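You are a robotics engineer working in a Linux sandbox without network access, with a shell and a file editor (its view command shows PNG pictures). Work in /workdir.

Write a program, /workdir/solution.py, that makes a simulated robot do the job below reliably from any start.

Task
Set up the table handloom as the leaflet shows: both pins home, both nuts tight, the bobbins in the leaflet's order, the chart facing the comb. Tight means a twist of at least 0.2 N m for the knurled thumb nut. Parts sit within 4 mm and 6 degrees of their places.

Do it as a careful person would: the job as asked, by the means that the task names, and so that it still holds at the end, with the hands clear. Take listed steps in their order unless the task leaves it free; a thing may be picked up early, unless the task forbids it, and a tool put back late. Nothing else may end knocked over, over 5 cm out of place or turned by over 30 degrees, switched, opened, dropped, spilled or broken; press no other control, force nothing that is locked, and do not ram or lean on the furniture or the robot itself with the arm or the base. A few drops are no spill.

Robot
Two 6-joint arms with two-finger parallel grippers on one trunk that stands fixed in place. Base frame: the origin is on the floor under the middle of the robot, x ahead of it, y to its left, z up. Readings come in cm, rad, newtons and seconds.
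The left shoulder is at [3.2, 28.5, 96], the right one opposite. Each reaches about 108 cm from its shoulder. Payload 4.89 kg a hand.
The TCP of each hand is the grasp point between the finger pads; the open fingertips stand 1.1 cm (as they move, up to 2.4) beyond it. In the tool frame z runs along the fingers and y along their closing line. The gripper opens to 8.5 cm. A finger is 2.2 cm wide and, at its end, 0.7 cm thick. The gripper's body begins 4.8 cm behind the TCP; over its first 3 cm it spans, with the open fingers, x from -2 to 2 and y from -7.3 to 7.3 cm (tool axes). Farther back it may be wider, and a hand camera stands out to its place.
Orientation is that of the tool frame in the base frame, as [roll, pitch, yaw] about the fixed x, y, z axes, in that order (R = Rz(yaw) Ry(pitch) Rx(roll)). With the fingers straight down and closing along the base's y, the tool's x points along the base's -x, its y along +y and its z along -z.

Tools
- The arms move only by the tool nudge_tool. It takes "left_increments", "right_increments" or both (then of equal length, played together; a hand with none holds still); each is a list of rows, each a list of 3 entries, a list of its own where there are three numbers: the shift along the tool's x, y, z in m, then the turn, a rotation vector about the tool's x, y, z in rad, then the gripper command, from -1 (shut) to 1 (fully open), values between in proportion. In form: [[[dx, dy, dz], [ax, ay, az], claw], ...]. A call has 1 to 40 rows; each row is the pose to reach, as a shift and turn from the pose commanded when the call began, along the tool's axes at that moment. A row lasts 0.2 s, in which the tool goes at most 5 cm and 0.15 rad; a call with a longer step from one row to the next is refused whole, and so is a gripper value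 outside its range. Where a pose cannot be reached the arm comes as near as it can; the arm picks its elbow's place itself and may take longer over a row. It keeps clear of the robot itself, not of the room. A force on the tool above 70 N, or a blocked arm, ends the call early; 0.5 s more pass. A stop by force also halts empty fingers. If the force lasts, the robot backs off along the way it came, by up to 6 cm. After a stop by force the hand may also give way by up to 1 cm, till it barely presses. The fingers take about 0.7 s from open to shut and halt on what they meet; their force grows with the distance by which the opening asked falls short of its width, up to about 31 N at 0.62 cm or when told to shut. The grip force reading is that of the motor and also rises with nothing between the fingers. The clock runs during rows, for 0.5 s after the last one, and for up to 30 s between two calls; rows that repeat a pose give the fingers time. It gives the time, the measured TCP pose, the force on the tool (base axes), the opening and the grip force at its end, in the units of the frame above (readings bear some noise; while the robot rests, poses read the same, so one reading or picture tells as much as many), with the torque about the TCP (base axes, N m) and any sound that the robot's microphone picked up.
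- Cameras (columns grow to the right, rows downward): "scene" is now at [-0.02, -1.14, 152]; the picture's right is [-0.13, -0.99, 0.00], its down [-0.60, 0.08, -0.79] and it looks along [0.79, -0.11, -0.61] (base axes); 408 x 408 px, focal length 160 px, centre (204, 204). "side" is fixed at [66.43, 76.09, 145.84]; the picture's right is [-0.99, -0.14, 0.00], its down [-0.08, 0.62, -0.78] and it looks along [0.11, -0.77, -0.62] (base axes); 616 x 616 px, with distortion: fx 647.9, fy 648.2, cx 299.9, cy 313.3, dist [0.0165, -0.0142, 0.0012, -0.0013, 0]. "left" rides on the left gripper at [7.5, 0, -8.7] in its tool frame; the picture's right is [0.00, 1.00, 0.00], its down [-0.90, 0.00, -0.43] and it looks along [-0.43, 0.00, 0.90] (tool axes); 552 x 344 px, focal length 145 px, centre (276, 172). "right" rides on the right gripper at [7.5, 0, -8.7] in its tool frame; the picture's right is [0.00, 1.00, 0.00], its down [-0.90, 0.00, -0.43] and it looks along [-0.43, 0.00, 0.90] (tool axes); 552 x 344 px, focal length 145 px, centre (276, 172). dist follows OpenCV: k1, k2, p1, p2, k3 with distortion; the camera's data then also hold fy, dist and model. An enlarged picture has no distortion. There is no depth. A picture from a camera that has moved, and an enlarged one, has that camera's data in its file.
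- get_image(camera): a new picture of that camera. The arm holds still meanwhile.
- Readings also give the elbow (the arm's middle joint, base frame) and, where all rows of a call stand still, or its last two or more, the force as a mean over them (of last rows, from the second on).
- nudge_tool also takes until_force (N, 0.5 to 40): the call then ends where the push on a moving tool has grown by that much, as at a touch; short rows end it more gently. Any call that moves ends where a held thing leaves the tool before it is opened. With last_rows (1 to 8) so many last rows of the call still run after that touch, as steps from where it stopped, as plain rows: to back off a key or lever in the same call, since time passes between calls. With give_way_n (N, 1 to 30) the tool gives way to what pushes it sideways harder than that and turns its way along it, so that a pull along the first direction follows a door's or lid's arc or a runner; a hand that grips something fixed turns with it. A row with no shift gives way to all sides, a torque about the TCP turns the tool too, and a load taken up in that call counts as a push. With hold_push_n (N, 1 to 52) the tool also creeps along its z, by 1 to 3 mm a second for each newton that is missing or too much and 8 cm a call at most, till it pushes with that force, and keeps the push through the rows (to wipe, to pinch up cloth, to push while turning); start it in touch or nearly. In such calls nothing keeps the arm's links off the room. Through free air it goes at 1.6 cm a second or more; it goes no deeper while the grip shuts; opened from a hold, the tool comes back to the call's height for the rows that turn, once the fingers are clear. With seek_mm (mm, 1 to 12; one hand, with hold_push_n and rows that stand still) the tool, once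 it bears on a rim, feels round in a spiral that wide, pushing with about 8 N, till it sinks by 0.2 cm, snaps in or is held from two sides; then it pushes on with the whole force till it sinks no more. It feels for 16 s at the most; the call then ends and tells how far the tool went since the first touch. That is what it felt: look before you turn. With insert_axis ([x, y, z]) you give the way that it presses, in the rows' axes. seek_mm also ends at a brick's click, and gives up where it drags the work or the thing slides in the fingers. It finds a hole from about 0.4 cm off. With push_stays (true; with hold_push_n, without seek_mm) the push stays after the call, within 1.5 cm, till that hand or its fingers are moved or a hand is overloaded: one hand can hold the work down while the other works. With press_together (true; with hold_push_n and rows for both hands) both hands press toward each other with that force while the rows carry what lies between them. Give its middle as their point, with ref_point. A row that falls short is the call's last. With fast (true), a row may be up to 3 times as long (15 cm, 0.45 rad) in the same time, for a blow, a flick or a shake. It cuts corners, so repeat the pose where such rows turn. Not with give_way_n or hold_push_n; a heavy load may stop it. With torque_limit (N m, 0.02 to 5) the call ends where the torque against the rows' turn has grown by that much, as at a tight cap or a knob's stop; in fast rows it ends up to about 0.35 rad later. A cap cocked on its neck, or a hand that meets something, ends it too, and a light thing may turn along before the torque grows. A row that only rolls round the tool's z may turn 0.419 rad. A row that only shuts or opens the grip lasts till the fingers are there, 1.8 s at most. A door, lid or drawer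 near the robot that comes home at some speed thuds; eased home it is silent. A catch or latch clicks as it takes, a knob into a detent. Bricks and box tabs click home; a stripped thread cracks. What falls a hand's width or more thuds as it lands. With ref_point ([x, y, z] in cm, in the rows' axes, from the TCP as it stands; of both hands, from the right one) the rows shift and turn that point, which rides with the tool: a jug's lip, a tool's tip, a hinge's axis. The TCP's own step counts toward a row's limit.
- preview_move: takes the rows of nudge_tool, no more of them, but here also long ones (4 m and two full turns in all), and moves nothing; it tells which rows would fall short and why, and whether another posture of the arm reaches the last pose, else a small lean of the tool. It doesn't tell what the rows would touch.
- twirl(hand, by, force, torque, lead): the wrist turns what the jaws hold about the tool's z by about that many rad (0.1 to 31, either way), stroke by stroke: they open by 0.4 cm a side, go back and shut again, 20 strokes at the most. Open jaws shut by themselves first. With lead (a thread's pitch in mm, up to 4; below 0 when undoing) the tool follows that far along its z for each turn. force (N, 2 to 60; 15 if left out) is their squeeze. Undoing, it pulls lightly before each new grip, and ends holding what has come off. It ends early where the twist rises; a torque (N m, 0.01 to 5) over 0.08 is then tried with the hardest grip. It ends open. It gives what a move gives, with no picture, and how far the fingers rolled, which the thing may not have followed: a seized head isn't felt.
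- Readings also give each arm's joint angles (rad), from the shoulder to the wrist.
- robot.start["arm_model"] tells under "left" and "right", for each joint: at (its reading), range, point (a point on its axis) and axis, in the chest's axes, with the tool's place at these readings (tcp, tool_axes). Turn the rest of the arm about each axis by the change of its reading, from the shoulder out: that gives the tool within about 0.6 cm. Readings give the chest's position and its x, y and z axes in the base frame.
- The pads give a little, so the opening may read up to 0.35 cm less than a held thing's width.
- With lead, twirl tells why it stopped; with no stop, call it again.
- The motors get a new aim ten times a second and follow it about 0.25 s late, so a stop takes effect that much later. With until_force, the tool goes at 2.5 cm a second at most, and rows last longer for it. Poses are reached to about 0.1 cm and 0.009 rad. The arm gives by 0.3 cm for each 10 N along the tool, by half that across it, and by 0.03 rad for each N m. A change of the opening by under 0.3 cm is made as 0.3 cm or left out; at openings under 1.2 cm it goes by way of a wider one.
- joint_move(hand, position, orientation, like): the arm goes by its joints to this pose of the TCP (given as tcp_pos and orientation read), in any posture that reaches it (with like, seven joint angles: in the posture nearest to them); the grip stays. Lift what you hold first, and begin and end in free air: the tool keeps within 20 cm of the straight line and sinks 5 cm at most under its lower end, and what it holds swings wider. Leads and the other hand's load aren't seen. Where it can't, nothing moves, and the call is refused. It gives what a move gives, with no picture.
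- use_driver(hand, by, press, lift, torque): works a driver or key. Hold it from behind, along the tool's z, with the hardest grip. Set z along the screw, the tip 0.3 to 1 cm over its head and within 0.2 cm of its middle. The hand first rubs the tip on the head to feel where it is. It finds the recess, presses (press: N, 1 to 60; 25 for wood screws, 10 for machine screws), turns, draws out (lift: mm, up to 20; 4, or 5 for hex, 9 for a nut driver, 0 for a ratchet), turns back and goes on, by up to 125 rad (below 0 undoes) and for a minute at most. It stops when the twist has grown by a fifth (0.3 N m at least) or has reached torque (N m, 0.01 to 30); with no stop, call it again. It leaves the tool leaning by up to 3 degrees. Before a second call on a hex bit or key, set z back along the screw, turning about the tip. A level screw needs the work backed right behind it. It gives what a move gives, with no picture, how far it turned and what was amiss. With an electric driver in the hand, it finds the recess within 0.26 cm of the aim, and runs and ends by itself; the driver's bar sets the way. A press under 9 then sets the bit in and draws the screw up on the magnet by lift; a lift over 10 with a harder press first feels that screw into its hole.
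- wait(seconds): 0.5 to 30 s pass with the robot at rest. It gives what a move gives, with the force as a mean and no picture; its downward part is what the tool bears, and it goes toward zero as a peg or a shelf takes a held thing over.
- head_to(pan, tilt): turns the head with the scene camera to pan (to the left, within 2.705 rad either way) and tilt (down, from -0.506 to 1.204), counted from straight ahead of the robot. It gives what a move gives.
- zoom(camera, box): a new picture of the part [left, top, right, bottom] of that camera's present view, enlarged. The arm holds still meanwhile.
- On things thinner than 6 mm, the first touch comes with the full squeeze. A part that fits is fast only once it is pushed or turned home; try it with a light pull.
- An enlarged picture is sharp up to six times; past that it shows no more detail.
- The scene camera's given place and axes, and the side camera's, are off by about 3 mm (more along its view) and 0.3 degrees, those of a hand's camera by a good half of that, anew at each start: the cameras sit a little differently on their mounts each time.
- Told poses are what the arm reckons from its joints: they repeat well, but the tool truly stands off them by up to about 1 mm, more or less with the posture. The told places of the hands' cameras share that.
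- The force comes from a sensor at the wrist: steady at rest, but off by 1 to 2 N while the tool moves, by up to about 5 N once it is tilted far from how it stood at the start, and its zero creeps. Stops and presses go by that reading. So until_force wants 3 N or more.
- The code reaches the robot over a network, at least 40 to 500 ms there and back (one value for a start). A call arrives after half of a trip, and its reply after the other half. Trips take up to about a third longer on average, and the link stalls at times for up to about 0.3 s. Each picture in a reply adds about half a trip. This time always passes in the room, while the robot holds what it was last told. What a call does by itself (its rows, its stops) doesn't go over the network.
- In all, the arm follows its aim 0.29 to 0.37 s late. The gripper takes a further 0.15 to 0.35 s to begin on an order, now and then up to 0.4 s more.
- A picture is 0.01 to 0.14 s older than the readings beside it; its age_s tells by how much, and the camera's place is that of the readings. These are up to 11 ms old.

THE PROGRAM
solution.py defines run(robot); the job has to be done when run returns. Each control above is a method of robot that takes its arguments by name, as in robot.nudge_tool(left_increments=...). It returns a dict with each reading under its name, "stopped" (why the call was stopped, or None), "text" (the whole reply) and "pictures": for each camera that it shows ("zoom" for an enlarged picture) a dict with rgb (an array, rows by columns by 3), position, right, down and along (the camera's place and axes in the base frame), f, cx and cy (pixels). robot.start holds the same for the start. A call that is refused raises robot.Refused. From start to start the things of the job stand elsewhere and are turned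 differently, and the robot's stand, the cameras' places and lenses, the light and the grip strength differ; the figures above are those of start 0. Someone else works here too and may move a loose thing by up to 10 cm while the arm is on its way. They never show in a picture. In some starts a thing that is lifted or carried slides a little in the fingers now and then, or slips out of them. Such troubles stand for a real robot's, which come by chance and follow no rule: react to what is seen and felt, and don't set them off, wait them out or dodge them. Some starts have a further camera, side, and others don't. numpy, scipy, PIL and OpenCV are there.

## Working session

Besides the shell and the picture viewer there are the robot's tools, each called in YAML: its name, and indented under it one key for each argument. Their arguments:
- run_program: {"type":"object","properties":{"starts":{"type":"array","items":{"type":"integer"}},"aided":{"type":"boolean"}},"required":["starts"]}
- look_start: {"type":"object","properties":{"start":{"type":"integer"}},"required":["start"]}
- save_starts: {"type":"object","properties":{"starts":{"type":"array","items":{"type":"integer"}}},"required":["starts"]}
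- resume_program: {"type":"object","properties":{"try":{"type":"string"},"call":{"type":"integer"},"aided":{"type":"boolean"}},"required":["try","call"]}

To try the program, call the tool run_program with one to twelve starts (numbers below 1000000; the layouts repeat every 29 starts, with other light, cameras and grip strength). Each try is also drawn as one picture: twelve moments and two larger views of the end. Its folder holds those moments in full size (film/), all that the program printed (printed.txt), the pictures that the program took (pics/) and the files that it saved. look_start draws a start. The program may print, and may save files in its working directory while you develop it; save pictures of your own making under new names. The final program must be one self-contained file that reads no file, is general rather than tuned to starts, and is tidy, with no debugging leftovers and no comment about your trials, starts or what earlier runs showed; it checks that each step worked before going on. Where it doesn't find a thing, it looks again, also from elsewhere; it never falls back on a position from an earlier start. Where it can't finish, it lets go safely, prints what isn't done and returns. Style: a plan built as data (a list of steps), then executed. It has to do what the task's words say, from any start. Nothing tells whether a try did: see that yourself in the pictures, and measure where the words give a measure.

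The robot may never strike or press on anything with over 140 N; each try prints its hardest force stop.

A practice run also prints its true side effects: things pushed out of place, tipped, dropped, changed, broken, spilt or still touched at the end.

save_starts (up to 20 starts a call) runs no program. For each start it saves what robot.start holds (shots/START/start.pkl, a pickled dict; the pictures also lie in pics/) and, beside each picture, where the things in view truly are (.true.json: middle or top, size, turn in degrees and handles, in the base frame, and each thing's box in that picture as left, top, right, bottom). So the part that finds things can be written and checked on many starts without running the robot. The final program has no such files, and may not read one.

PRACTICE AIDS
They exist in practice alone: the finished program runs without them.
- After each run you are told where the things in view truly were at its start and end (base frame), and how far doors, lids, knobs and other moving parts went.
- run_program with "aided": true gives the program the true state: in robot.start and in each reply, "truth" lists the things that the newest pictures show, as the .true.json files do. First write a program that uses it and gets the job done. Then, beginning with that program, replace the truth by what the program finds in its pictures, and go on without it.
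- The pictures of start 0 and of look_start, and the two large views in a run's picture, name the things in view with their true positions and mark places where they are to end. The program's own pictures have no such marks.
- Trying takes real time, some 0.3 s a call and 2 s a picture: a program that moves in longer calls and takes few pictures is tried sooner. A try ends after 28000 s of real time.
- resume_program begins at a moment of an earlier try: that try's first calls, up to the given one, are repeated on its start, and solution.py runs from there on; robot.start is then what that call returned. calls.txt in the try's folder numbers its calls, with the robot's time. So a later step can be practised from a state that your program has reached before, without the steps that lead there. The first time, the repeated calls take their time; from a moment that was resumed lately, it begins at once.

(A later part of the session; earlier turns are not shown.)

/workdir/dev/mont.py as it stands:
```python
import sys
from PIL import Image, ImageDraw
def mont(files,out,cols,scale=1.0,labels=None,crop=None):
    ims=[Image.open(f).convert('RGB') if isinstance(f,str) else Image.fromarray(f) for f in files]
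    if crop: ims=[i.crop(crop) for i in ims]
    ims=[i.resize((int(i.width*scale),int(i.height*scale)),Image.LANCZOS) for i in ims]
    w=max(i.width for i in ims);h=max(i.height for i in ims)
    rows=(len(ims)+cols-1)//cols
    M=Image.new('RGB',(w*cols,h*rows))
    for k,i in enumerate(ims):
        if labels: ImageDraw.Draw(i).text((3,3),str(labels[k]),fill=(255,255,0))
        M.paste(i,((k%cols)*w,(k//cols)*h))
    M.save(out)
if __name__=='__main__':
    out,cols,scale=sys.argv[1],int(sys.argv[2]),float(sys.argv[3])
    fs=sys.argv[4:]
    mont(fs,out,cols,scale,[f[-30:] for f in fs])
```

View /workdir/v/a.png

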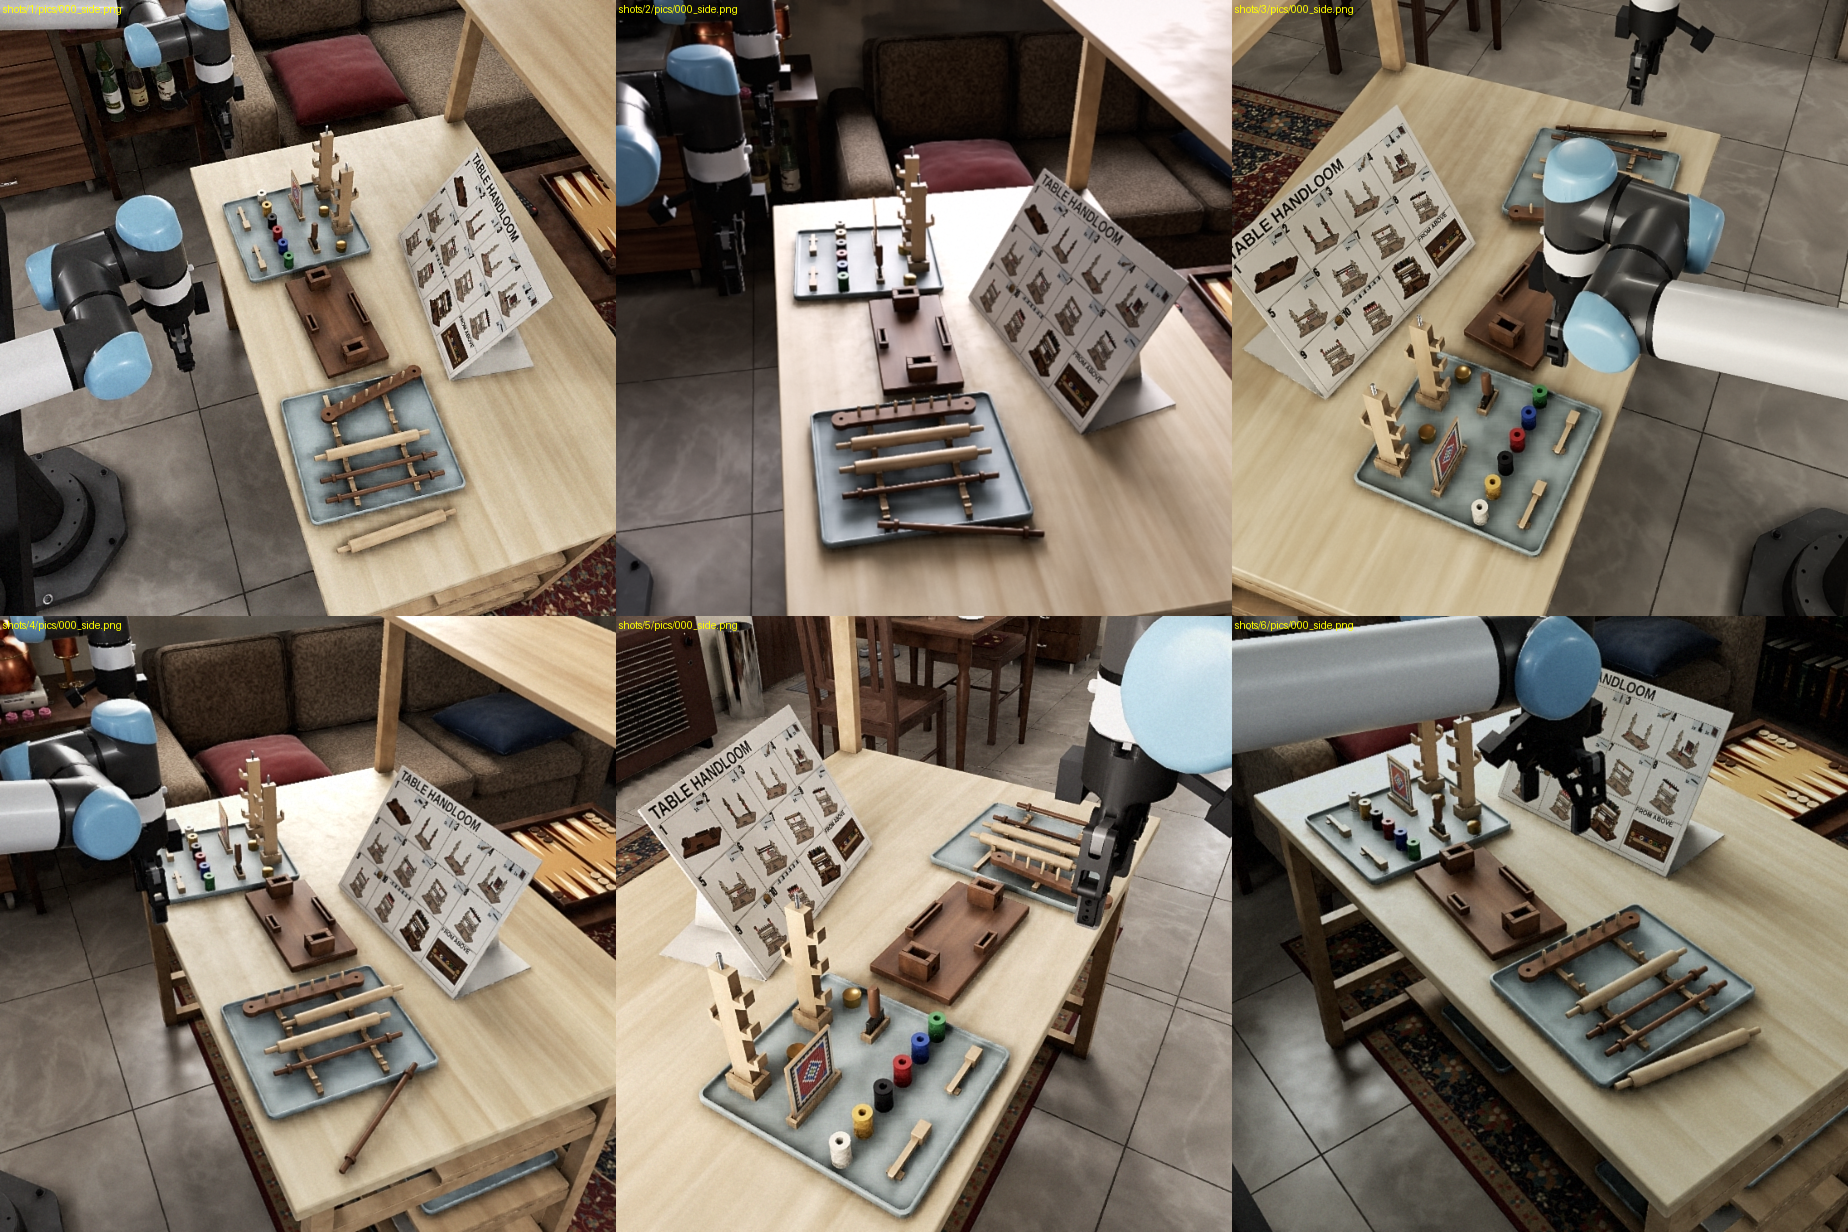

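```bash
cd /workdir; cat > solution.py <<'E'
import numpy as np, pickle
from PIL import Image
def run(robot):
    r=robot.zoom(camera='scene',box=[148,155,216,223])
    print(r['text'])
    print({k:(v if k!='rgb' else v.shape) for k,v in r['pictures']['zoom'].items()})
    r=robot.zoom(camera='side',box=[0,140,200,340])
    print({k:(v if k!='rgb' else v.shape) for k,v in r['pictures']['zoom'].items()})
    r=robot.zoom(camera='left',box=[250,130,350,230])
    print({k:(v if k!='rgb' else v.shape) for k,v in r['pictures']['zoom'].items()})
    r=robot.zoom(camera='left',box=[0,0,552,344])
    print({k:(v if k!='rgb' else v.shape) for k,v in r['pictures']['zoom'].items()})
    r=robot.zoom(camera='left',box=[200,100,400,200])
    print({k:(v if k!='rgb' else v.shape) for k,v in r['pictures']['zoom'].items()})
    r=robot.nudge_tool(left_increments=[[[0,0,-0.02],[0,0,0],1]])
    print(r['text'], list(r.keys()), list(r['pictures']))
    r=robot.preview_move(left_increments=[[[-0.4,0,0.0],[0,0,0],1]])
    print(r['text'], list(r.keys()))
    r=robot.wait(seconds=0.5)
    print(r['text'], list(r.keys()))
    print([a for a in dir(robot) if not a.startswith('_')])
E
```

```text
(no output)
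```

run_program:
  starts: [0]
  aided: true

```text
start 0: the program ran to its end; ended at 5 s after 8 calls; force stops 0; side effects: none; picture: runs/003_start0/film.png
truly, at the start (base frame, cm): loom base middle [80.5, -7.0, 76.6], turned -90.0 degrees; locking pin middle [68.1, 30.1, 75.4], turned -5.0 degrees; loom upright middle [89.7, 17.3, 85.7], turned -95.0 degrees; locking pin middle [67.0, 16.7, 75.4], turned -5.0 degrees; loom upright middle [90.7, 30.3, 85.7], turned -95.0 degrees; warp beam middle [80.1, -33.9, 76.7], turned 5.0 degrees; warp beam middle [80.5, -38.9, 76.7], turned 5.0 degrees; head rail middle [85.1, -28.7, 77.4], turned 1.0 degrees; heddle rod middle [88.6, -49.2, 75.9], turned -159.0 degrees; red wool bobbin middle [73.7, 20.9, 76.4], turned -95.0 degrees; blue wool bobbin middle [73.3, 16.6, 76.4], turned -95.0 degrees; yellow wool bobbin middle [74.4, 29.7, 76.4], turned -95.0 degrees; cream wool bobbin middle [74.8, 34.1, 76.4], turned -95.0 degrees; green wool bobbin middle [73.0, 12.2, 76.4], turned -95.0 degrees; black wool bobbin middle [74.1, 25.3, 76.4], turned -95.0 degrees; carpet chart middle [82.0, 28.5, 79.6], turned -95.0 degrees
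truly, at the end (base frame, cm): loom base middle [80.5, -7.0, 76.6], turned -90.0 degrees; locking pin middle [68.1, 30.1, 75.4], turned -5.0 degrees; loom upright middle [89.7, 17.3, 85.7], turned -95.0 degrees; locking pin middle [67.0, 16.7, 75.4], turned -5.0 degrees; loom upright middle [90.7, 30.3, 85.7], turned -95.0 degrees; warp beam middle [80.1, -33.9, 76.7], turned 5.0 degrees; warp beam middle [80.5, -38.9, 76.7], turned 5.0 degrees; head rail middle [85.1, -28.7, 77.4], turned 1.0 degrees; heddle rod middle [88.6, -49.2, 75.9], turned -159.0 degrees; red wool bobbin middle [73.7, 20.9, 76.4], turned -95.0 degrees; blue wool bobbin middle [73.3, 16.6, 76.4], turned -95.0 degrees; yellow wool bobbin middle [74.4, 29.7, 76.4], turned -95.0 degrees; cream wool bobbin middle [74.8, 34.1, 76.4], turned -95.0 degrees; green wool bobbin middle [73.0, 12.2, 76.4], turned -95.0 degrees; black wool bobbin middle [74.1, 25.3, 76.4], turned -95.0 degrees; carpet chart middle [82.0, 28.5, 79.6], turned -95.0 degrees
 [55.89, -33.6, 109.98]
right_orientation: [3.142, 0.0, -3.141]
right_contact_force: [0.0, -0.4, 0.1]
right_wrist_torque: [0.06, 0.0, 0.01]
right_finger_gap: 8.53
right_finger_force: 0.0
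right_joint angles: [-0.101, -0.003, 0.0, 1.684, 1.681, 1.571, -0.099]
right_elbow: [5.88, -41.29, 138.51]
left joints allow a turn about the tool's z of: [3.142, -2.793]
chest position: [0.01, 0.0, 95.99]
chest axes: [[1.0, 0.0, 0.0], [0.0, 1.0, 0.0], [0.0, 0.0, 1.0]]
head pan, tilt: [-0.133, 0.656] ['stopped', 'text', 'time_s', 'left_tcp_pos', 'left_orientation', 'left_contact_force', 'left_wrist_torque', 'left_finger_gap', 'left_finger_force', 'left_joint angles', 'left_elbow', 'right_tcp_pos', 'right_orientation', 'right_contact_force', 'right_wrist_torque', 'right_finger_gap', 'right_finger_force', 'right_joint angles', 'right_elbow', "left joints allow a turn about the tool's z of", 'chest position', 'chest axes', 'head pan, tilt', 'truth', 'pictures'] []
left hand would fall short: row 1 (row 1: joint 3 at its end (1 is at the shoulder); short by 14.0 cm and 0.0 rad; no clear posture reaches the last pose from here) ['stopped', 'text', 'left hand would fall short', 'truth', 'pictures']
time_s: 4.7
left_tcp_pos: [62.19, 16.81, 104.36]
left_orientation: [-3.142, 0.0, 3.14]
left_contact_force: [0.5, -0.3, -0.5]
left_mean force: [0.38, -0.25, -0.42]
left_wrist_torque: [0.03, 0.07, -0.01]
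left_finger_gap: 8.53
left_finger_force: 0.0
left_joint angles: [0.202, 0.281, 0.0, 1.503, 1.784, 1.571, 0.201]
left_elbow: [17.4, 39.0, 136.79]
right_tcp_pos: [55.88, -33.6, 109.98]
right_orientation: [3.142, 0.0, -3.141]
right_contact_force: [0.0, -0.1, -0.1]
right_mean force: [0.06, -0.12, -0.01]
right_wrist_torque: [0.01, -0.01, 0.01]
right_finger_gap: 8.53
right_finger_force: 0.1
right_joint angles: [-0.101, -0.003, 0.0, 1.684, 1.681, 1.571, -0.099]
right_elbow: [5.88, -41.29, 138.51]
chest position: [0.01, 0.0, 95.99]
chest axes: [[1.0, 0.0, 0.0], [0.0, 1.0, 0.0], [0.0, 0.0, 1.0]]
head pan, tilt: [-0.133, 0.656] ['stopped', 'text', 'time_s', 'left_tcp_pos', 'left_orientation', 'left_contact_force', 'left_mean force', 'left_wrist_torque', 'left_finger_gap', 'left_finger_force', 'left_joint angles', 'left_elbow', 'right_tcp_pos', 'right_orientation', 'right_contact_force', 'right_mean force', 'right_wrist_torque', 'right_finger_gap', 'right_finger_force', 'right_joint angles', 'right_elbow', 'chest position', 'chest axes', 'head pan, tilt', 'truth', 'pictures']
['Refused', 'start']
```

```bash
cd /workdir; ls -R runs/003_start0; cat runs/003_start0/calls.txt; grep -v -E "^(left|right|chest|head)" runs/003_start0/printed.txt | cut -c1-400
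```

```text
runs/003_start0:
calls.txt
film
film.png
pics
printed.txt
solution.py

runs/003_start0/film:
00_0s.png
01_0s.png
02_0s.png
03_0s.png
04_0s.png
05_0s.png
06_5s.png
07_5s.png
08_5s.png
09_5s.png
10_5s.png
11_5s.png

runs/003_start0/pics:
000_left.json
000_left.png
000_right.json
000_right.png
000_scene.json
000_scene.png
000_side.json
000_side.png
001_zoom.json
001_zoom.png
002_zoom.json
002_zoom.png
003_zoom.json
003_zoom.png
004_zoom.json
004_zoom.png
005_zoom.json
005_zoom.png
1 0.2 s zoom
2 0.6 s zoom
3 1.0 s zoom
4 1.4 s zoom
5 1.9 s zoom
6 3.1 s nudge_tool
7 3.4 s preview_move
8 4.7 s wait
6.00 times; it has an f, cx and cy of its own
{'position': array([-1.00e-02, -1.14e+00,  1.52e+02]), 'right': array([-0.1322, -0.9912,  0.    ]), 'down': array([-0.6042,  0.0805, -0.7928]), 'along': array([ 0.7858, -0.1048, -0.6095]), 'f': 962.3, 'cx': 336.0, 'cy': 294.0, 'age_s': 0.024, 'rgb': (408, 408, 3)}
{'position': array([ 66.43,  76.09, 145.84]), 'right': array([-0.9908, -0.1355,  0.    ]), 'down': array([-0.0845,  0.6175, -0.782 ]), 'along': array([ 0.106 , -0.7748, -0.6232]), 'f': 1998.3, 'cx': 922.1, 'cy': 533.7, 'age_s': 0.105, 'rgb': (616, 616, 3)}
{'position': array([ 54.67,  16.87, 111.1 ]), 'right': array([ 2.2e-03,  1.0e+00, -1.0e-04]), 'down': array([ 0.9022, -0.0019,  0.4312]), 'along': array([ 0.4312, -0.001 , -0.9022]), 'f': 498.0, 'cx': 193.4, 'cy': 144.5, 'age_s': 0.043, 'rgb': (344, 552, 3)}
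{'position': array([ 54.67,  16.87, 111.1 ]), 'right': array([ 0.0021,  1.    , -0.    ]), 'down': array([ 0.9022, -0.0018,  0.4313]), 'along': array([ 4.313e-01, -9.000e-04, -9.022e-01]), 'f': 144.8, 'cx': 276.0, 'cy': 172.0, 'age_s': 0.031, 'rgb': (344, 552, 3)}
{'position': array([ 54.67,  16.87, 111.1 ]), 'right': array([ 2.1e-03,  1.0e+00, -1.0e-04]), 'down': array([ 0.9022, -0.0018,  0.4313]), 'along': array([ 4.313e-01, -9.000e-04, -9.022e-01]), 'f': 399.6, 'cx': 209.8, 'cy': 232.7, 'age_s': 0.039, 'rgb': (344, 552, 3)}
time_s: 3.1
time_s: 4.7
['Refused', 'start']
```

View /workdir/runs/003_start0/film.png

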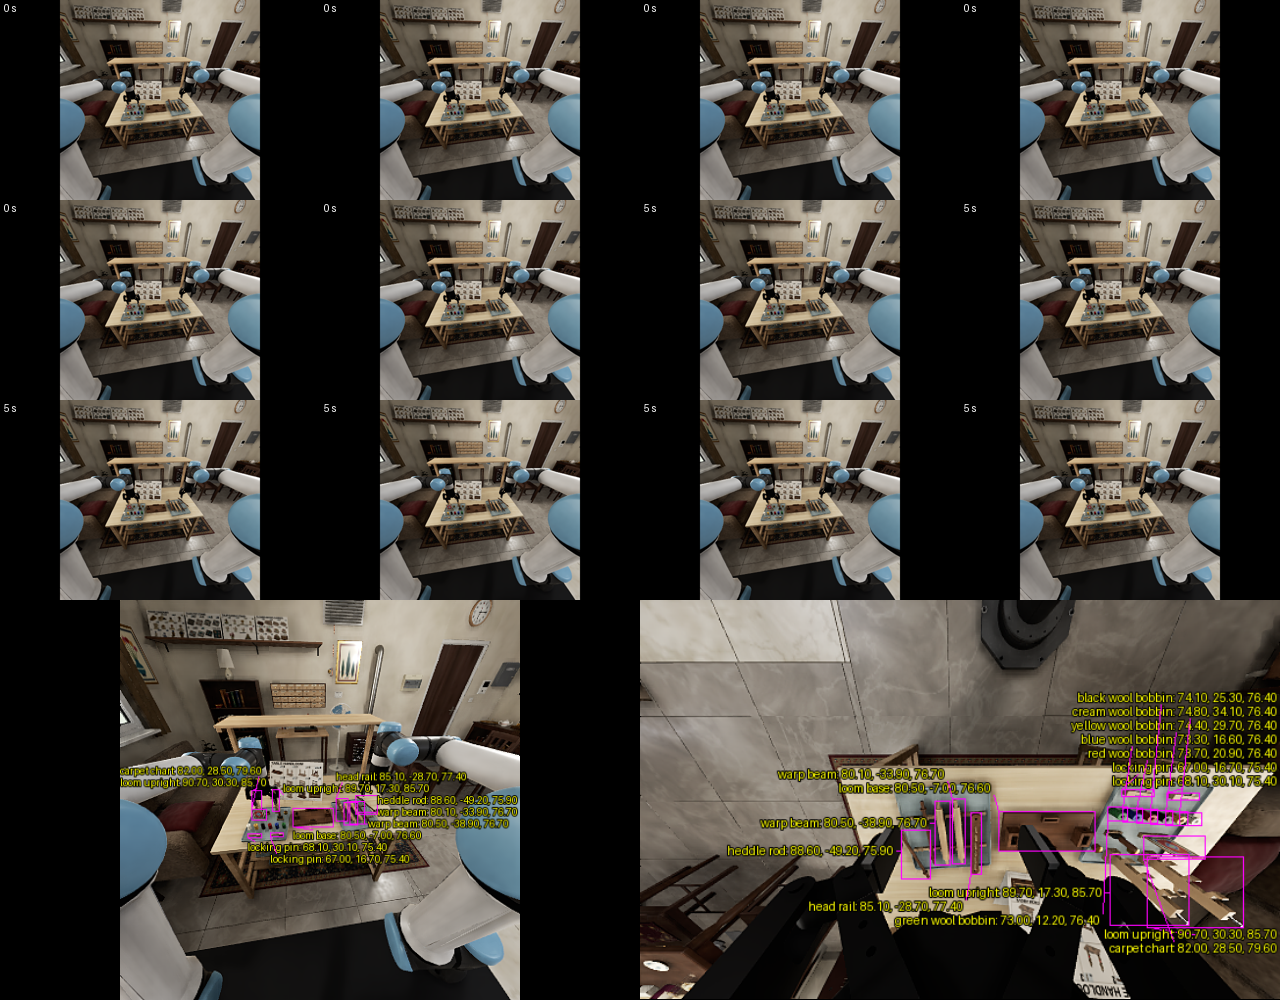

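```bash
cd /workdir; python3 dev/mont.py v/a.png 2 1.5 runs/003_start0/pics/00{1,2,3,5}_zoom.png
```

```text
(no output)
```

View /workdir/v/a.png

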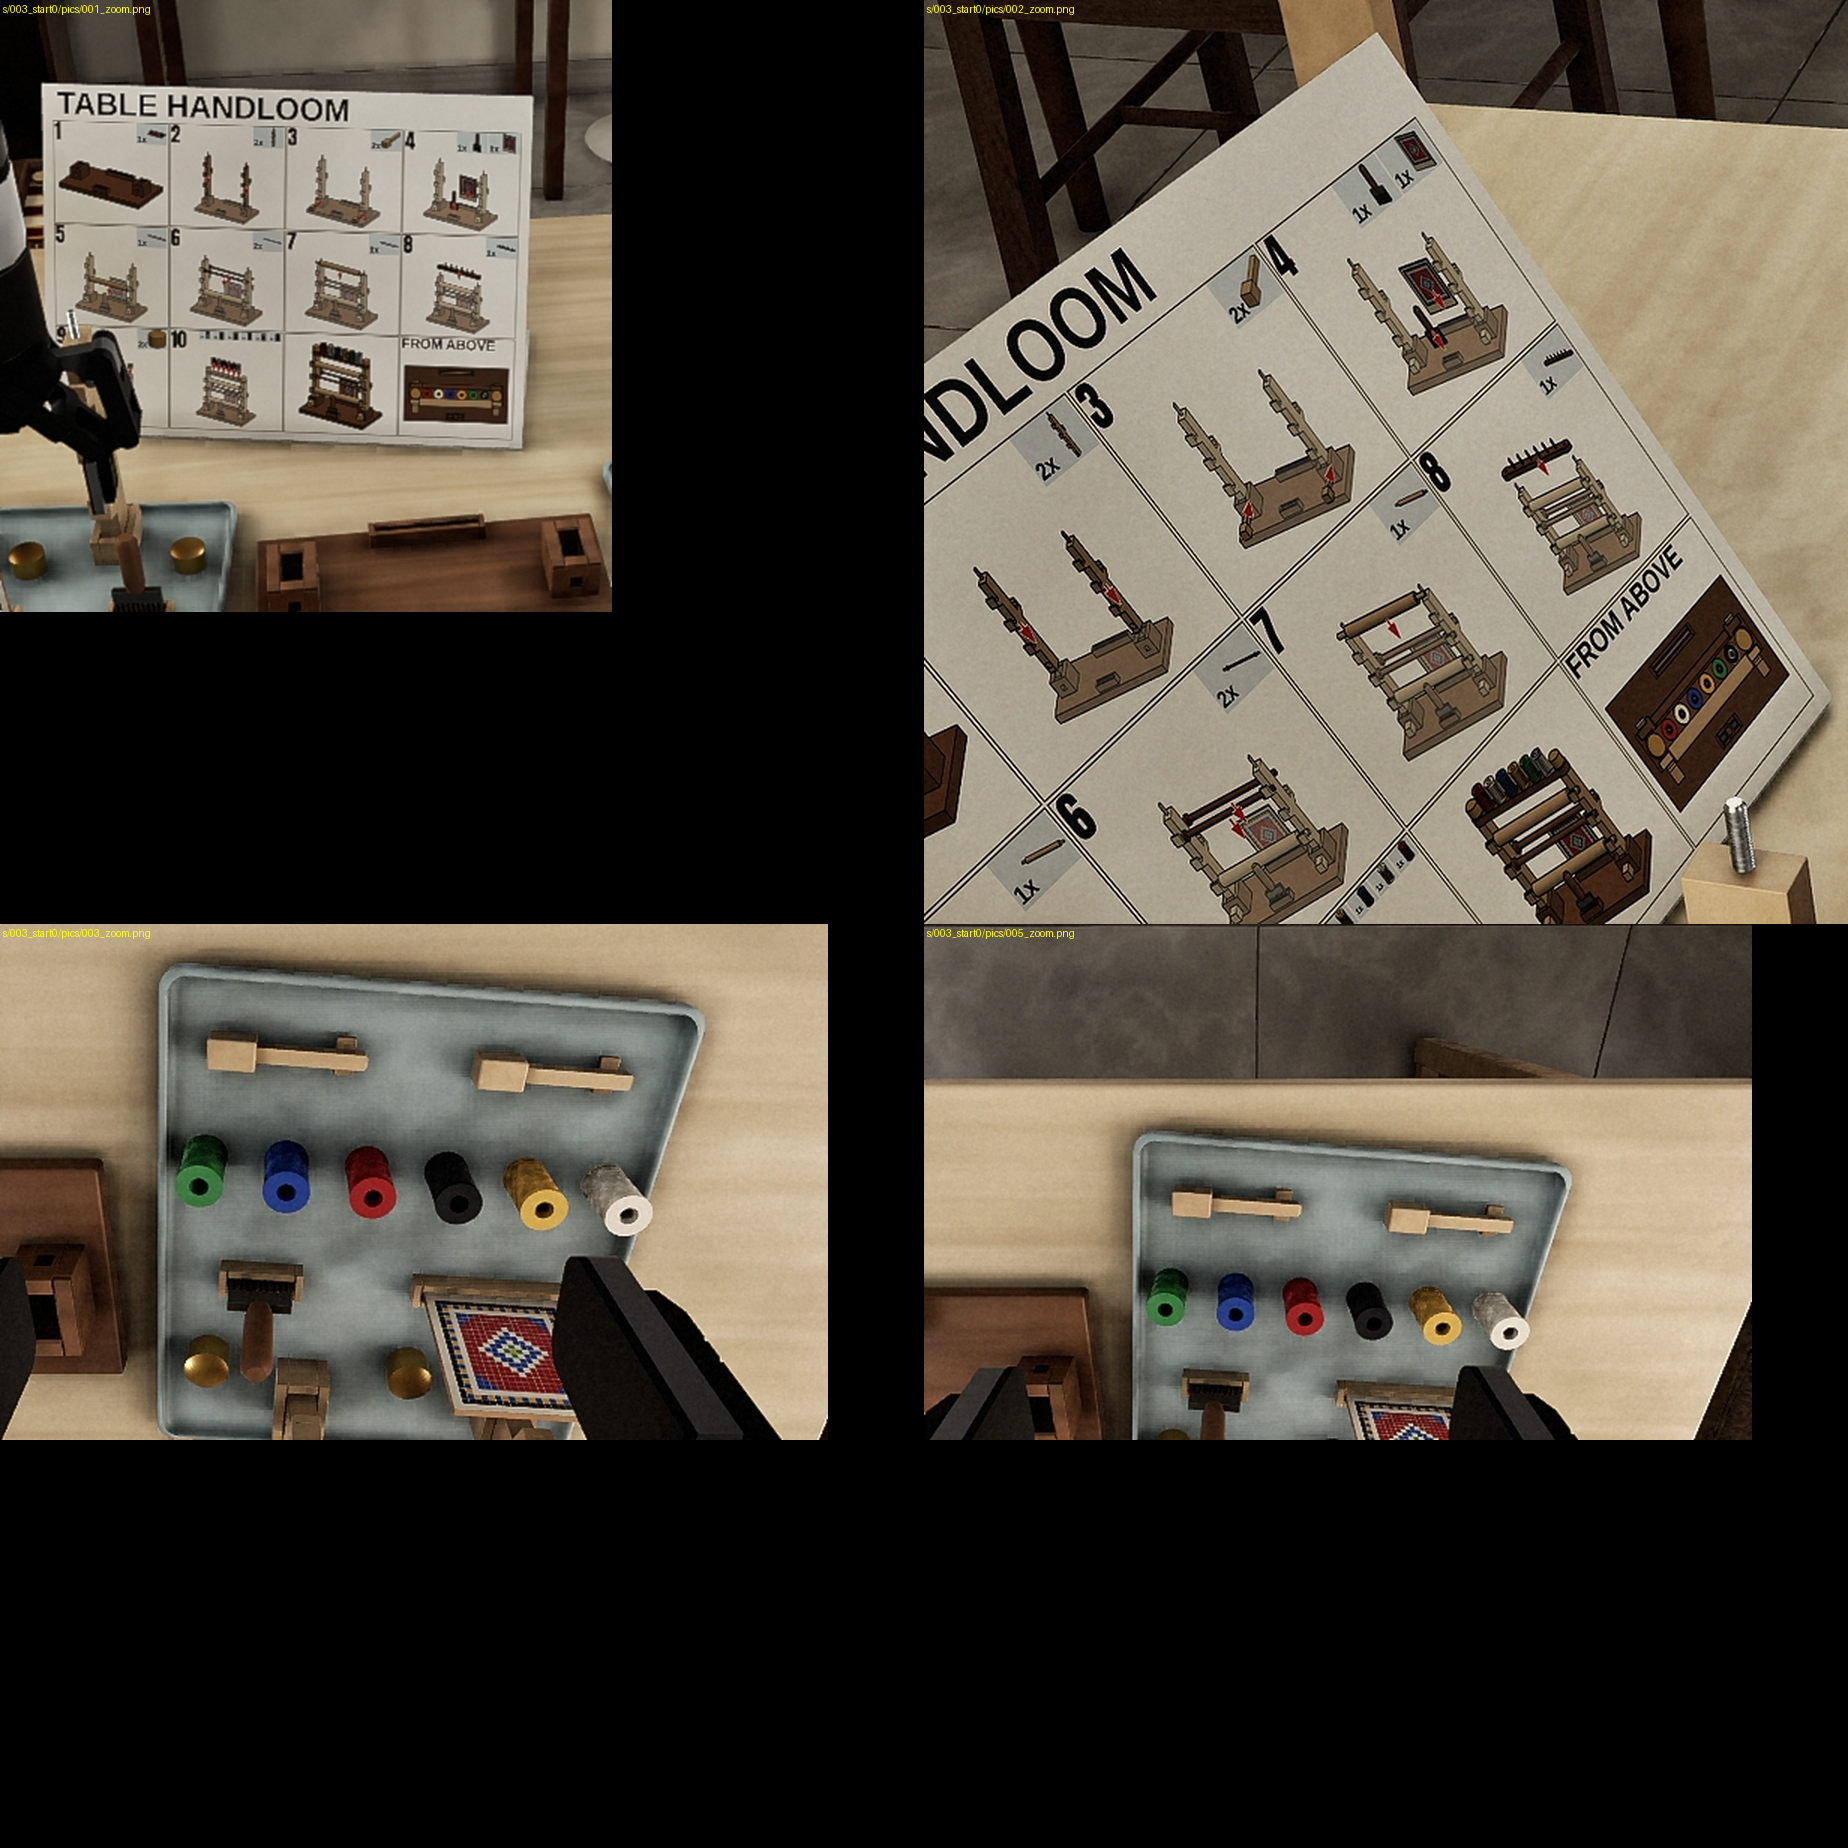

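```bash
cd /workdir; cat > dev/probe_lib.py <<'E'
import numpy as np, pickle, time
from scipy.spatial.transform import Rotation as Rot
def pose_of(r,h):
    T=np.eye(4); T[:3,:3]=Rot.from_euler('xyz',r[h+'_orientation']).as_matrix(); T[:3,3]=r[h+'_tcp_pos']; return T
def mk(p,R):
    T=np.eye(4);T[:3,:3]=R;T[:3,3]=p;return T
def rz(a): return Rot.from_euler('z',a,degrees=True).as_matrix()
def ry(a): return Rot.from_euler('y',a,degrees=True).as_matrix()
def rx(a): return Rot.from_euler('x',a,degrees=True).as_matrix()
DOWN=np.diag([-1.,1,-1])
def tool(yaw=0,tilt=0,roll=0):
    return rz(yaw)@ry(-tilt)@DOWN@rz(roll)
class B:
    def __init__(s,robot):
        s.robot=robot; s.r=robot.start; s.g={'left':1,'right':1}
    def pose(s,h): return pose_of(s.r,h)
    def go(s,h,p,R,g=None,step=4.0,**kw):
        if g is not None: s.g[h]=g
        T0=s.pose(h); d=T0[:3,:3].T@(np.array(p,float)-T0[:3,3]); rv=Rot.from_matrix(T0[:3,:3].T@R).as_rotvec()
        n=int(max(1,np.ceil(np.linalg.norm(d)/step),np.ceil(np.linalg.norm(rv)/0.13)))
        rows=[[list(d*k/n/100),list(rv*k/n),s.g[h]] for k in range(1,n+1)]
        s.r=s.robot.nudge_tool(**{h+'_increments':rows},**kw)
        T=s.pose(h)
        print('go',h,np.round(p,2),'err',np.round(T[:3,3]-p,2),np.round(Rot.from_matrix(T[:3,:3].T@R).as_rotvec(),3),s.r['stopped'],s.r[h+'_contact_force'],s.r[h+'_finger_gap'],s.r[h+'_joint angles'],s.r['time_s'])
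        return s.r
    def cam_go(s,h,cam,target,roll=0):
        "put the camera at cam looking at target"
        a=np.array(target,float)-cam; a/=np.linalg.norm(a)
        yaw=np.degrees(np.arctan2(a[1],a[0])); tilt=np.degrees(np.arccos(-a[2]))
        R=tool(yaw,tilt-25.5+12)
        s.go(h,np.array(cam)-R@[7.5,0,-8.7],R)
    def shot(s,h,target,half,cam=None):
        cam=cam or h
        T=s.pose(h); c=T[:3,3]+T[:3,:3]@[7.5,0,-8.7]
        ax=T[:3,:3]@np.array([[0,1,0],[-.902,0,-.431],[-.431,0,.902]]).T
        v=ax.T@(np.array(target)-c); f=s.robot.start['pictures'][h]['f']
        u=276+f*v[0]/v[2]; w=172+f*v[1]/v[2]; hh=max(f*half/v[2],344/12); hw=hh*552/344
        u=np.clip(u,hw,552-hw); w=np.clip(w,hh,344-hh)
        r=s.robot.zoom(camera=h,box=[int(u-hw),int(w-hh),int(u+hw),int(w+hh)])
        return r['pictures']['zoom']
E
cat dev/probe_lib.py > solution.py; cat >> solution.py <<'E'
def run(robot):
    b=B(robot)
    import os; print(os.getcwd(), os.listdir('.'), os.cpu_count())
    b.go('left',[55,30,105],tool())
    b.go('right',[75,-8,108],tool(10,30))
    b.go('right',[92,-3,100],tool(10,30))
    robot.get_image(camera='right')
    robot.get_image(camera='side')
E
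```

```text
(no output)
```

run_program:
  starts: [0]
  aided: true

```text
start 0: the program ran to its end; ended at 7 s after 5 calls; force stops 0; side effects: none; picture: runs/004_start0/film.png
truly, at the start (base frame, cm): loom base middle [80.5, -7.0, 76.6], turned -90.0 degrees; locking pin middle [68.1, 30.1, 75.4], turned -5.0 degrees; loom upright middle [89.7, 17.3, 85.7], turned -95.0 degrees; locking pin middle [67.0, 16.7, 75.4], turned -5.0 degrees; loom upright middle [90.7, 30.3, 85.7], turned -95.0 degrees; warp beam middle [80.1, -33.9, 76.7], turned 5.0 degrees; warp beam middle [80.5, -38.9, 76.7], turned 5.0 degrees; head rail middle [85.1, -28.7, 77.4], turned 1.0 degrees; heddle rod middle [88.6, -49.2, 75.9], turned -159.0 degrees; red wool bobbin middle [73.7, 20.9, 76.4], turned -95.0 degrees; blue wool bobbin middle [73.3, 16.6, 76.4], turned -95.0 degrees; yellow wool bobbin middle [74.4, 29.7, 76.4], turned -95.0 degrees; cream wool bobbin middle [74.8, 34.1, 76.4], turned -95.0 degrees; green wool bobbin middle [73.0, 12.2, 76.4], turned -95.0 degrees; black wool bobbin middle [74.1, 25.3, 76.4], turned -95.0 degrees; carpet chart middle [82.0, 28.5, 79.6], turned -95.0 degrees
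truly, at the end (base frame, cm): loom base middle [80.5, -7.0, 76.6], turned -90.0 degrees; locking pin middle [68.1, 30.1, 75.4], turned -5.0 degrees; loom upright middle [89.7, 17.3, 85.7], turned -95.0 degrees; locking pin middle [67.0, 16.7, 75.4], turned -5.0 degrees; loom upright middle [90.7, 30.3, 85.7], turned -95.0 degrees; warp beam middle [80.1, -33.9, 76.7], turned 5.0 degrees; warp beam middle [80.5, -38.9, 76.7], turned 5.0 degrees; head rail middle [85.1, -28.7, 77.4], turned 1.0 degrees; heddle rod middle [88.6, -49.2, 75.9], turned -159.0 degrees; red wool bobbin middle [73.7, 20.9, 76.4], turned -95.0 degrees; blue wool bobbin middle [73.3, 16.6, 76.4], turned -95.0 degrees; yellow wool bobbin middle [74.4, 29.7, 76.4], turned -95.0 degrees; cream wool bobbin middle [74.8, 34.1, 76.4], turned -95.0 degrees; green wool bobbin middle [73.0, 12.2, 76.4], turned -95.0 degrees; black wool bobbin middle [74.1, 25.3, 76.4], turned -95.0 degrees; carpet chart middle [82.0, 28.5, 79.6], turned -95.0 degrees
/workdir/runs/004_start0 ['.link', 'solution.py', 'printed.txt', 'pics'] 2
go left [ 55  30 105] err [-0.03  0.08 -0.07] [-0.004  0.004 -0.002] None [0.4, -0.1, 0.3] 8.53 [-0.031, 0.01, 0.0, 1.801, 1.815, 1.567, -0.033] 1.6
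go right [ 75  -8 108] err [0.02 0.02 0.06] [-0.005 -0.002 -0.003] None [0.5, 0.7, 2.1] 8.53 [0.305, 0.429, 0.0, 1.415, 2.361, 1.642, 0.117] 4.3
go right [ 92  -3 100] err [-0.07  0.08 -0.09] [ 0.006 -0.006  0.   ] None [0.6, 0.2, 1.9] 8.53 [0.298, 0.932, 0.0, 0.775, 2.224, 1.627, 0.106] 6.3
```

```bash
cd /workdir; python3 dev/mont.py v/a.png 2 1.5 runs/004_start0/pics/00{4_right,5_side}.png || ls runs/004_start0/pics
```

```text
000_left.json
000_left.png
000_right.json
000_right.png
000_scene.json
000_scene.png
000_side.json
000_side.png
005_right.json
005_right.png
006_side.json
006_side.pngTraceback (most recent call last):
  File "/workdir/dev/mont.py", line 17, in <module>
    mont(fs,out,cols,scale,[f[-30:] for f in fs])
    ~~~~^^^^^^^^^^^^^^^^^^^^^^^^^^^^^^^^^^^^^^^^^
  File "/workdir/dev/mont.py", line 4, in mont
    ims=[Image.open(f).convert('RGB') if isinstance(f,str) else Image.fromarray(f) for f in files]
         ~~~~~~~~~~^^^
    fp = builtins.open(filename, "rb")
FileNotFoundError: [Errno 2] No such file or directory: 'runs/004_start0/pics/004_right.png'
```

View /workdir/v/a.png

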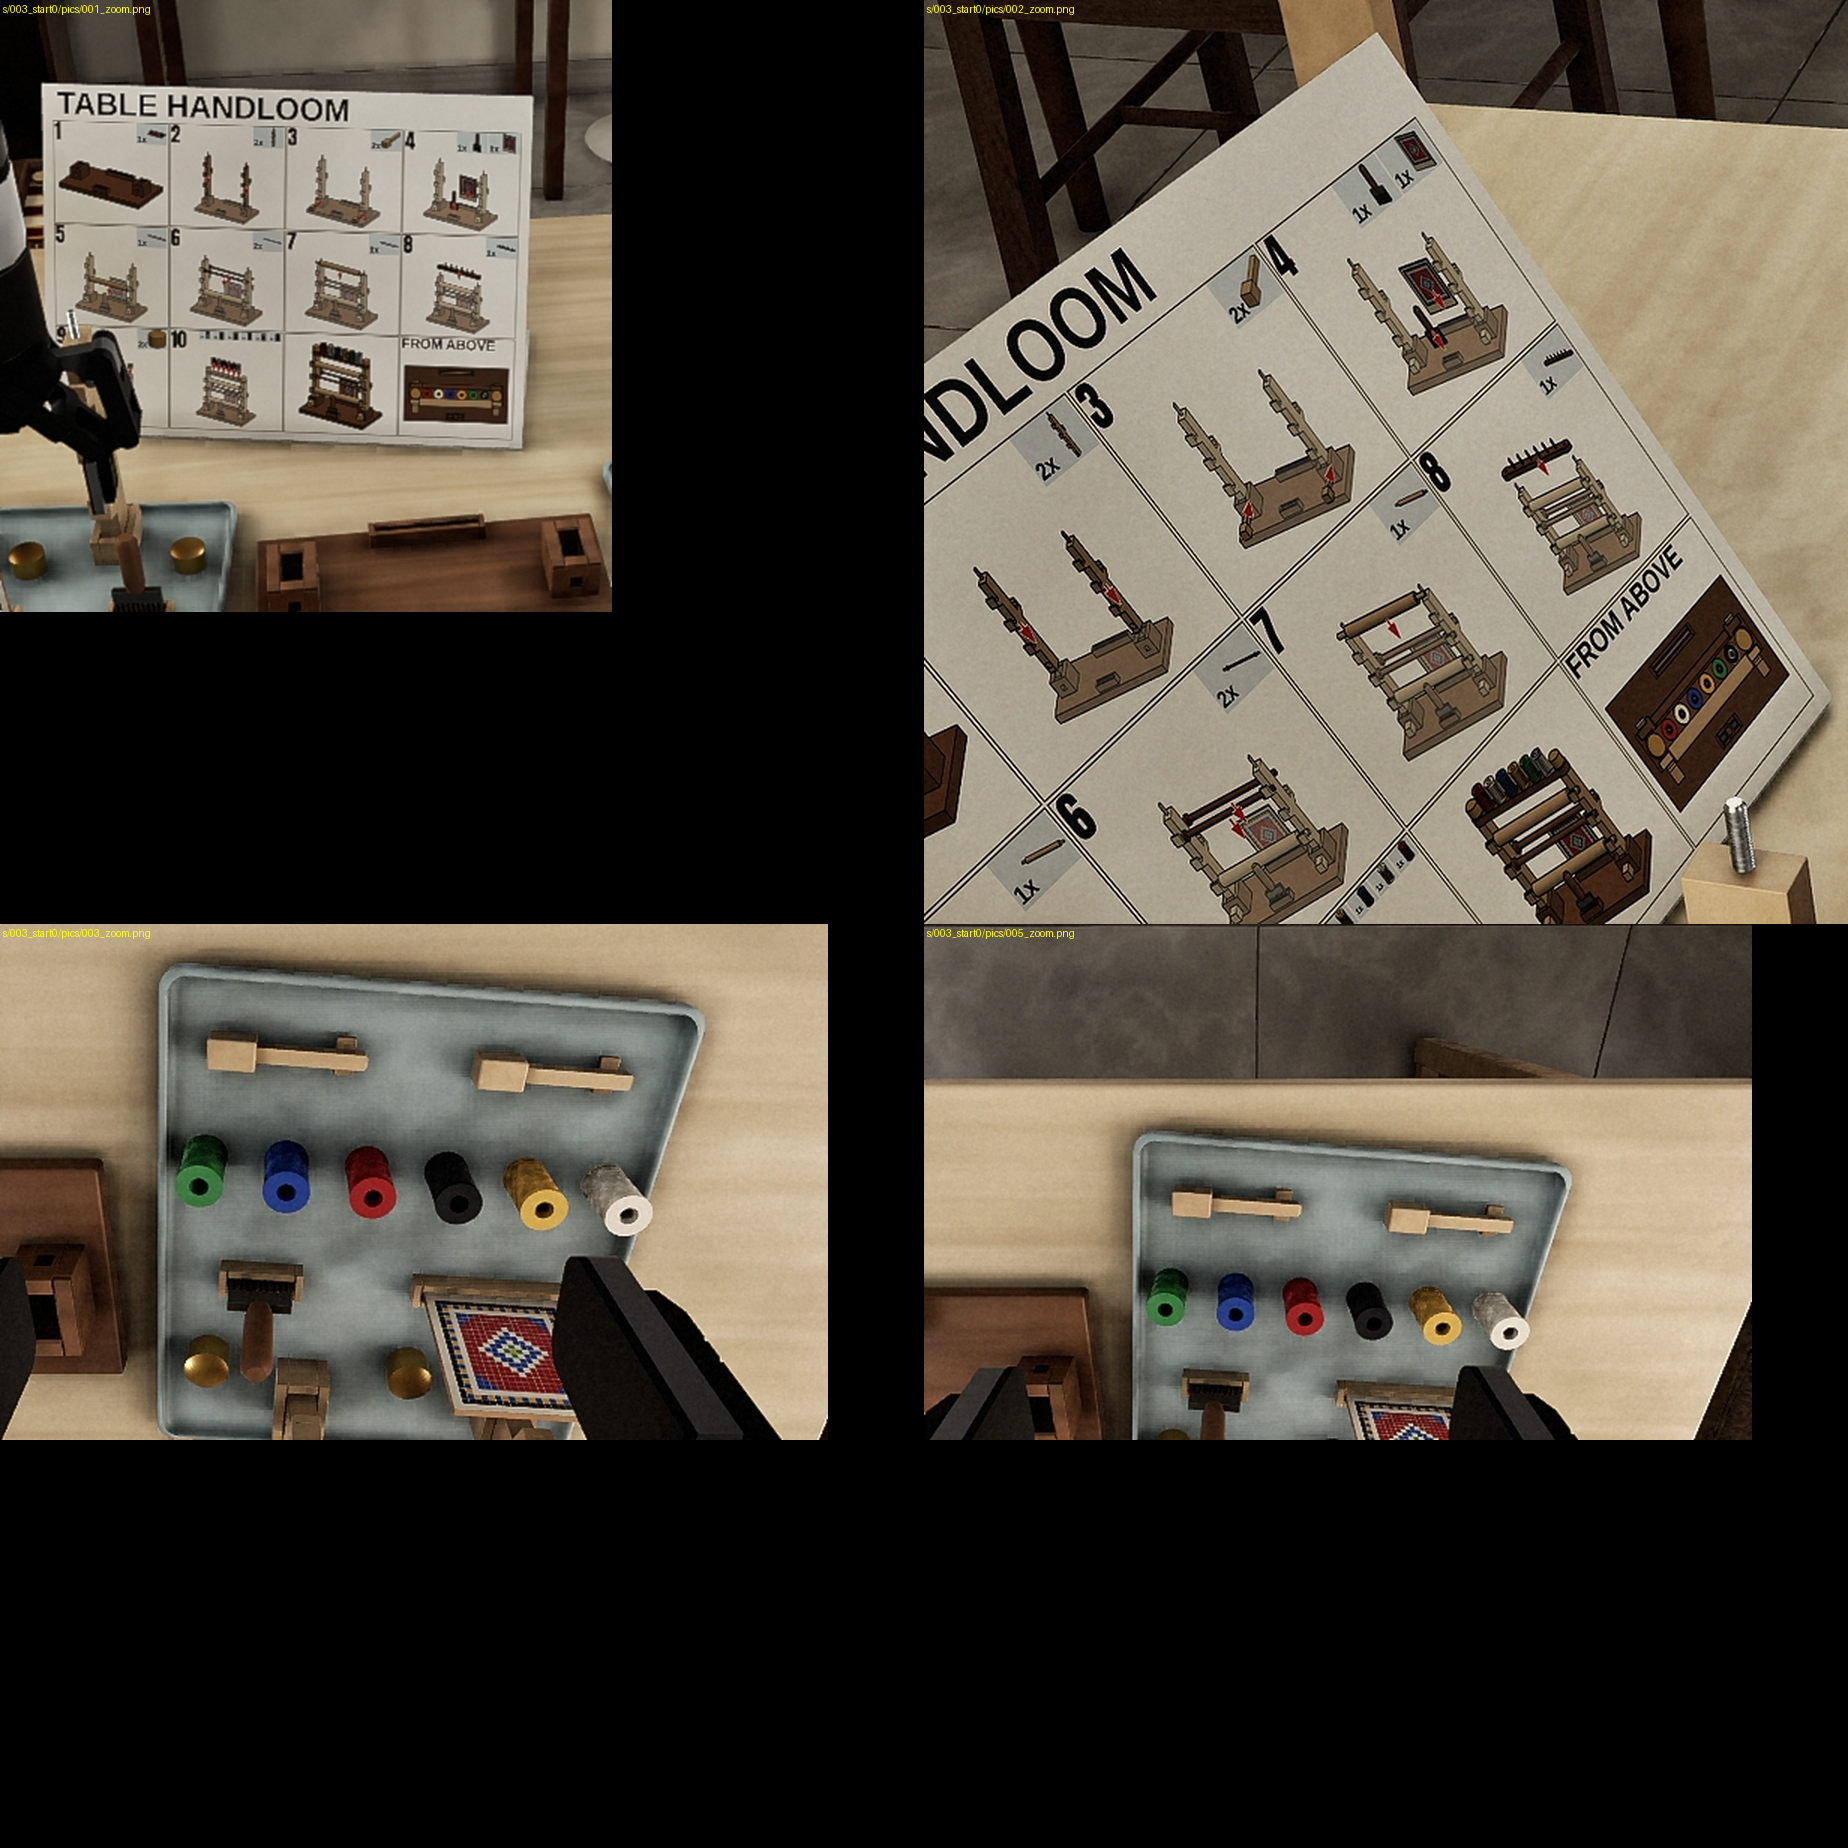

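View /workdir/runs/004_start0/pics/005_right.png

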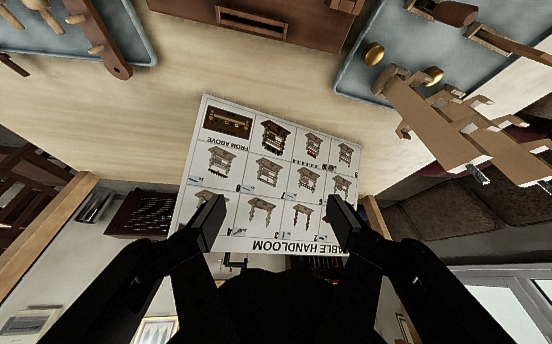

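```bash
cd /workdir; cat > dev/geo.py <<'E'
import json,numpy as np
from PIL import Image
def cam(f):
    c=json.load(open(f.replace('.png','.json')))
    for k in('position','right','down','along'): c[k]=np.array(c[k])
    c['rgb']=np.array(Image.open(f).convert('RGB')); return c
def ray(c,u,v):
    d=c['right']*(u-c['cx'])/c['f']+c['down']*(v-c['cy'])/c.get('fy',c['f'])+c['along']; return d/np.linalg.norm(d)
def onz(c,u,v,z):
    d=ray(c,u,v); return c['position']+d*(z-c['position'][2])/d[2]
def tri(obs):
    A=np.zeros((3,3));b=np.zeros(3)
    for c,u,v in obs:
        d=ray(c,u,v);M=np.eye(3)-np.outer(d,d);A+=M;b+=M@c['position']
    return np.linalg.solve(A,b)
def proj(c,p):
    d=np.asarray(p,float)-c['position']; z=d@c['along']
    return np.stack([c['cx']+c['f']*(d@c['right'])/z,c['cy']+c.get('fy',c['f'])*(d@c['down'])/z],-1)
E
python3 -c "
import sys; sys.path.insert(0,'dev')
from geo import *
a=cam('runs/003_start0/pics/001_zoom.png'); b=cam('runs/003_start0/pics/002_zoom.png')
print('top right',tri([(a,533/1.5,96/1.5),(b,(1378-924)/1.5,32/1.5)]))
br=tri([(a,522/1.5,448/1.5),(b,(1830-924)/1.5,705/1.5)]);print('bot right',br)
print('top left',onz(a,42/1.5,83/1.5,tri([(a,533/1.5,96/1.5),(b,(1378-924)/1.5,32/1.5)])[2]))
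s=cam('shots/0/pics/000_scene.png')
for z in (120,125,130,135): print(z,onz(s,97,128,z),onz(s,264,124,z))
print(onz(s,92,258,74),onz(s,250,190,74))
"
```

```text
top right [112.64784063 -18.61786892 100.95071992]
bot right [ 98.13422964 -15.77865001  74.83243652]
top left [120.90971617  22.65961236 100.95071992]
120 [158.77469596  69.71670657 120.        ] [155.05540056 -78.2927289  120.        ]
125 [133.96302471  58.64534617 125.        ] [130.82486922 -66.23761501 125.        ]
130 [109.15135347  47.57398576 130.        ] [106.59433788 -54.18250112 130.        ]
135 [ 84.33968223  36.50262536 135.        ] [ 82.36380655 -42.12738723 135.        ]
[60.05629635 53.52495237 74.        ] [115.54286373 -58.36736065  74.        ]
```

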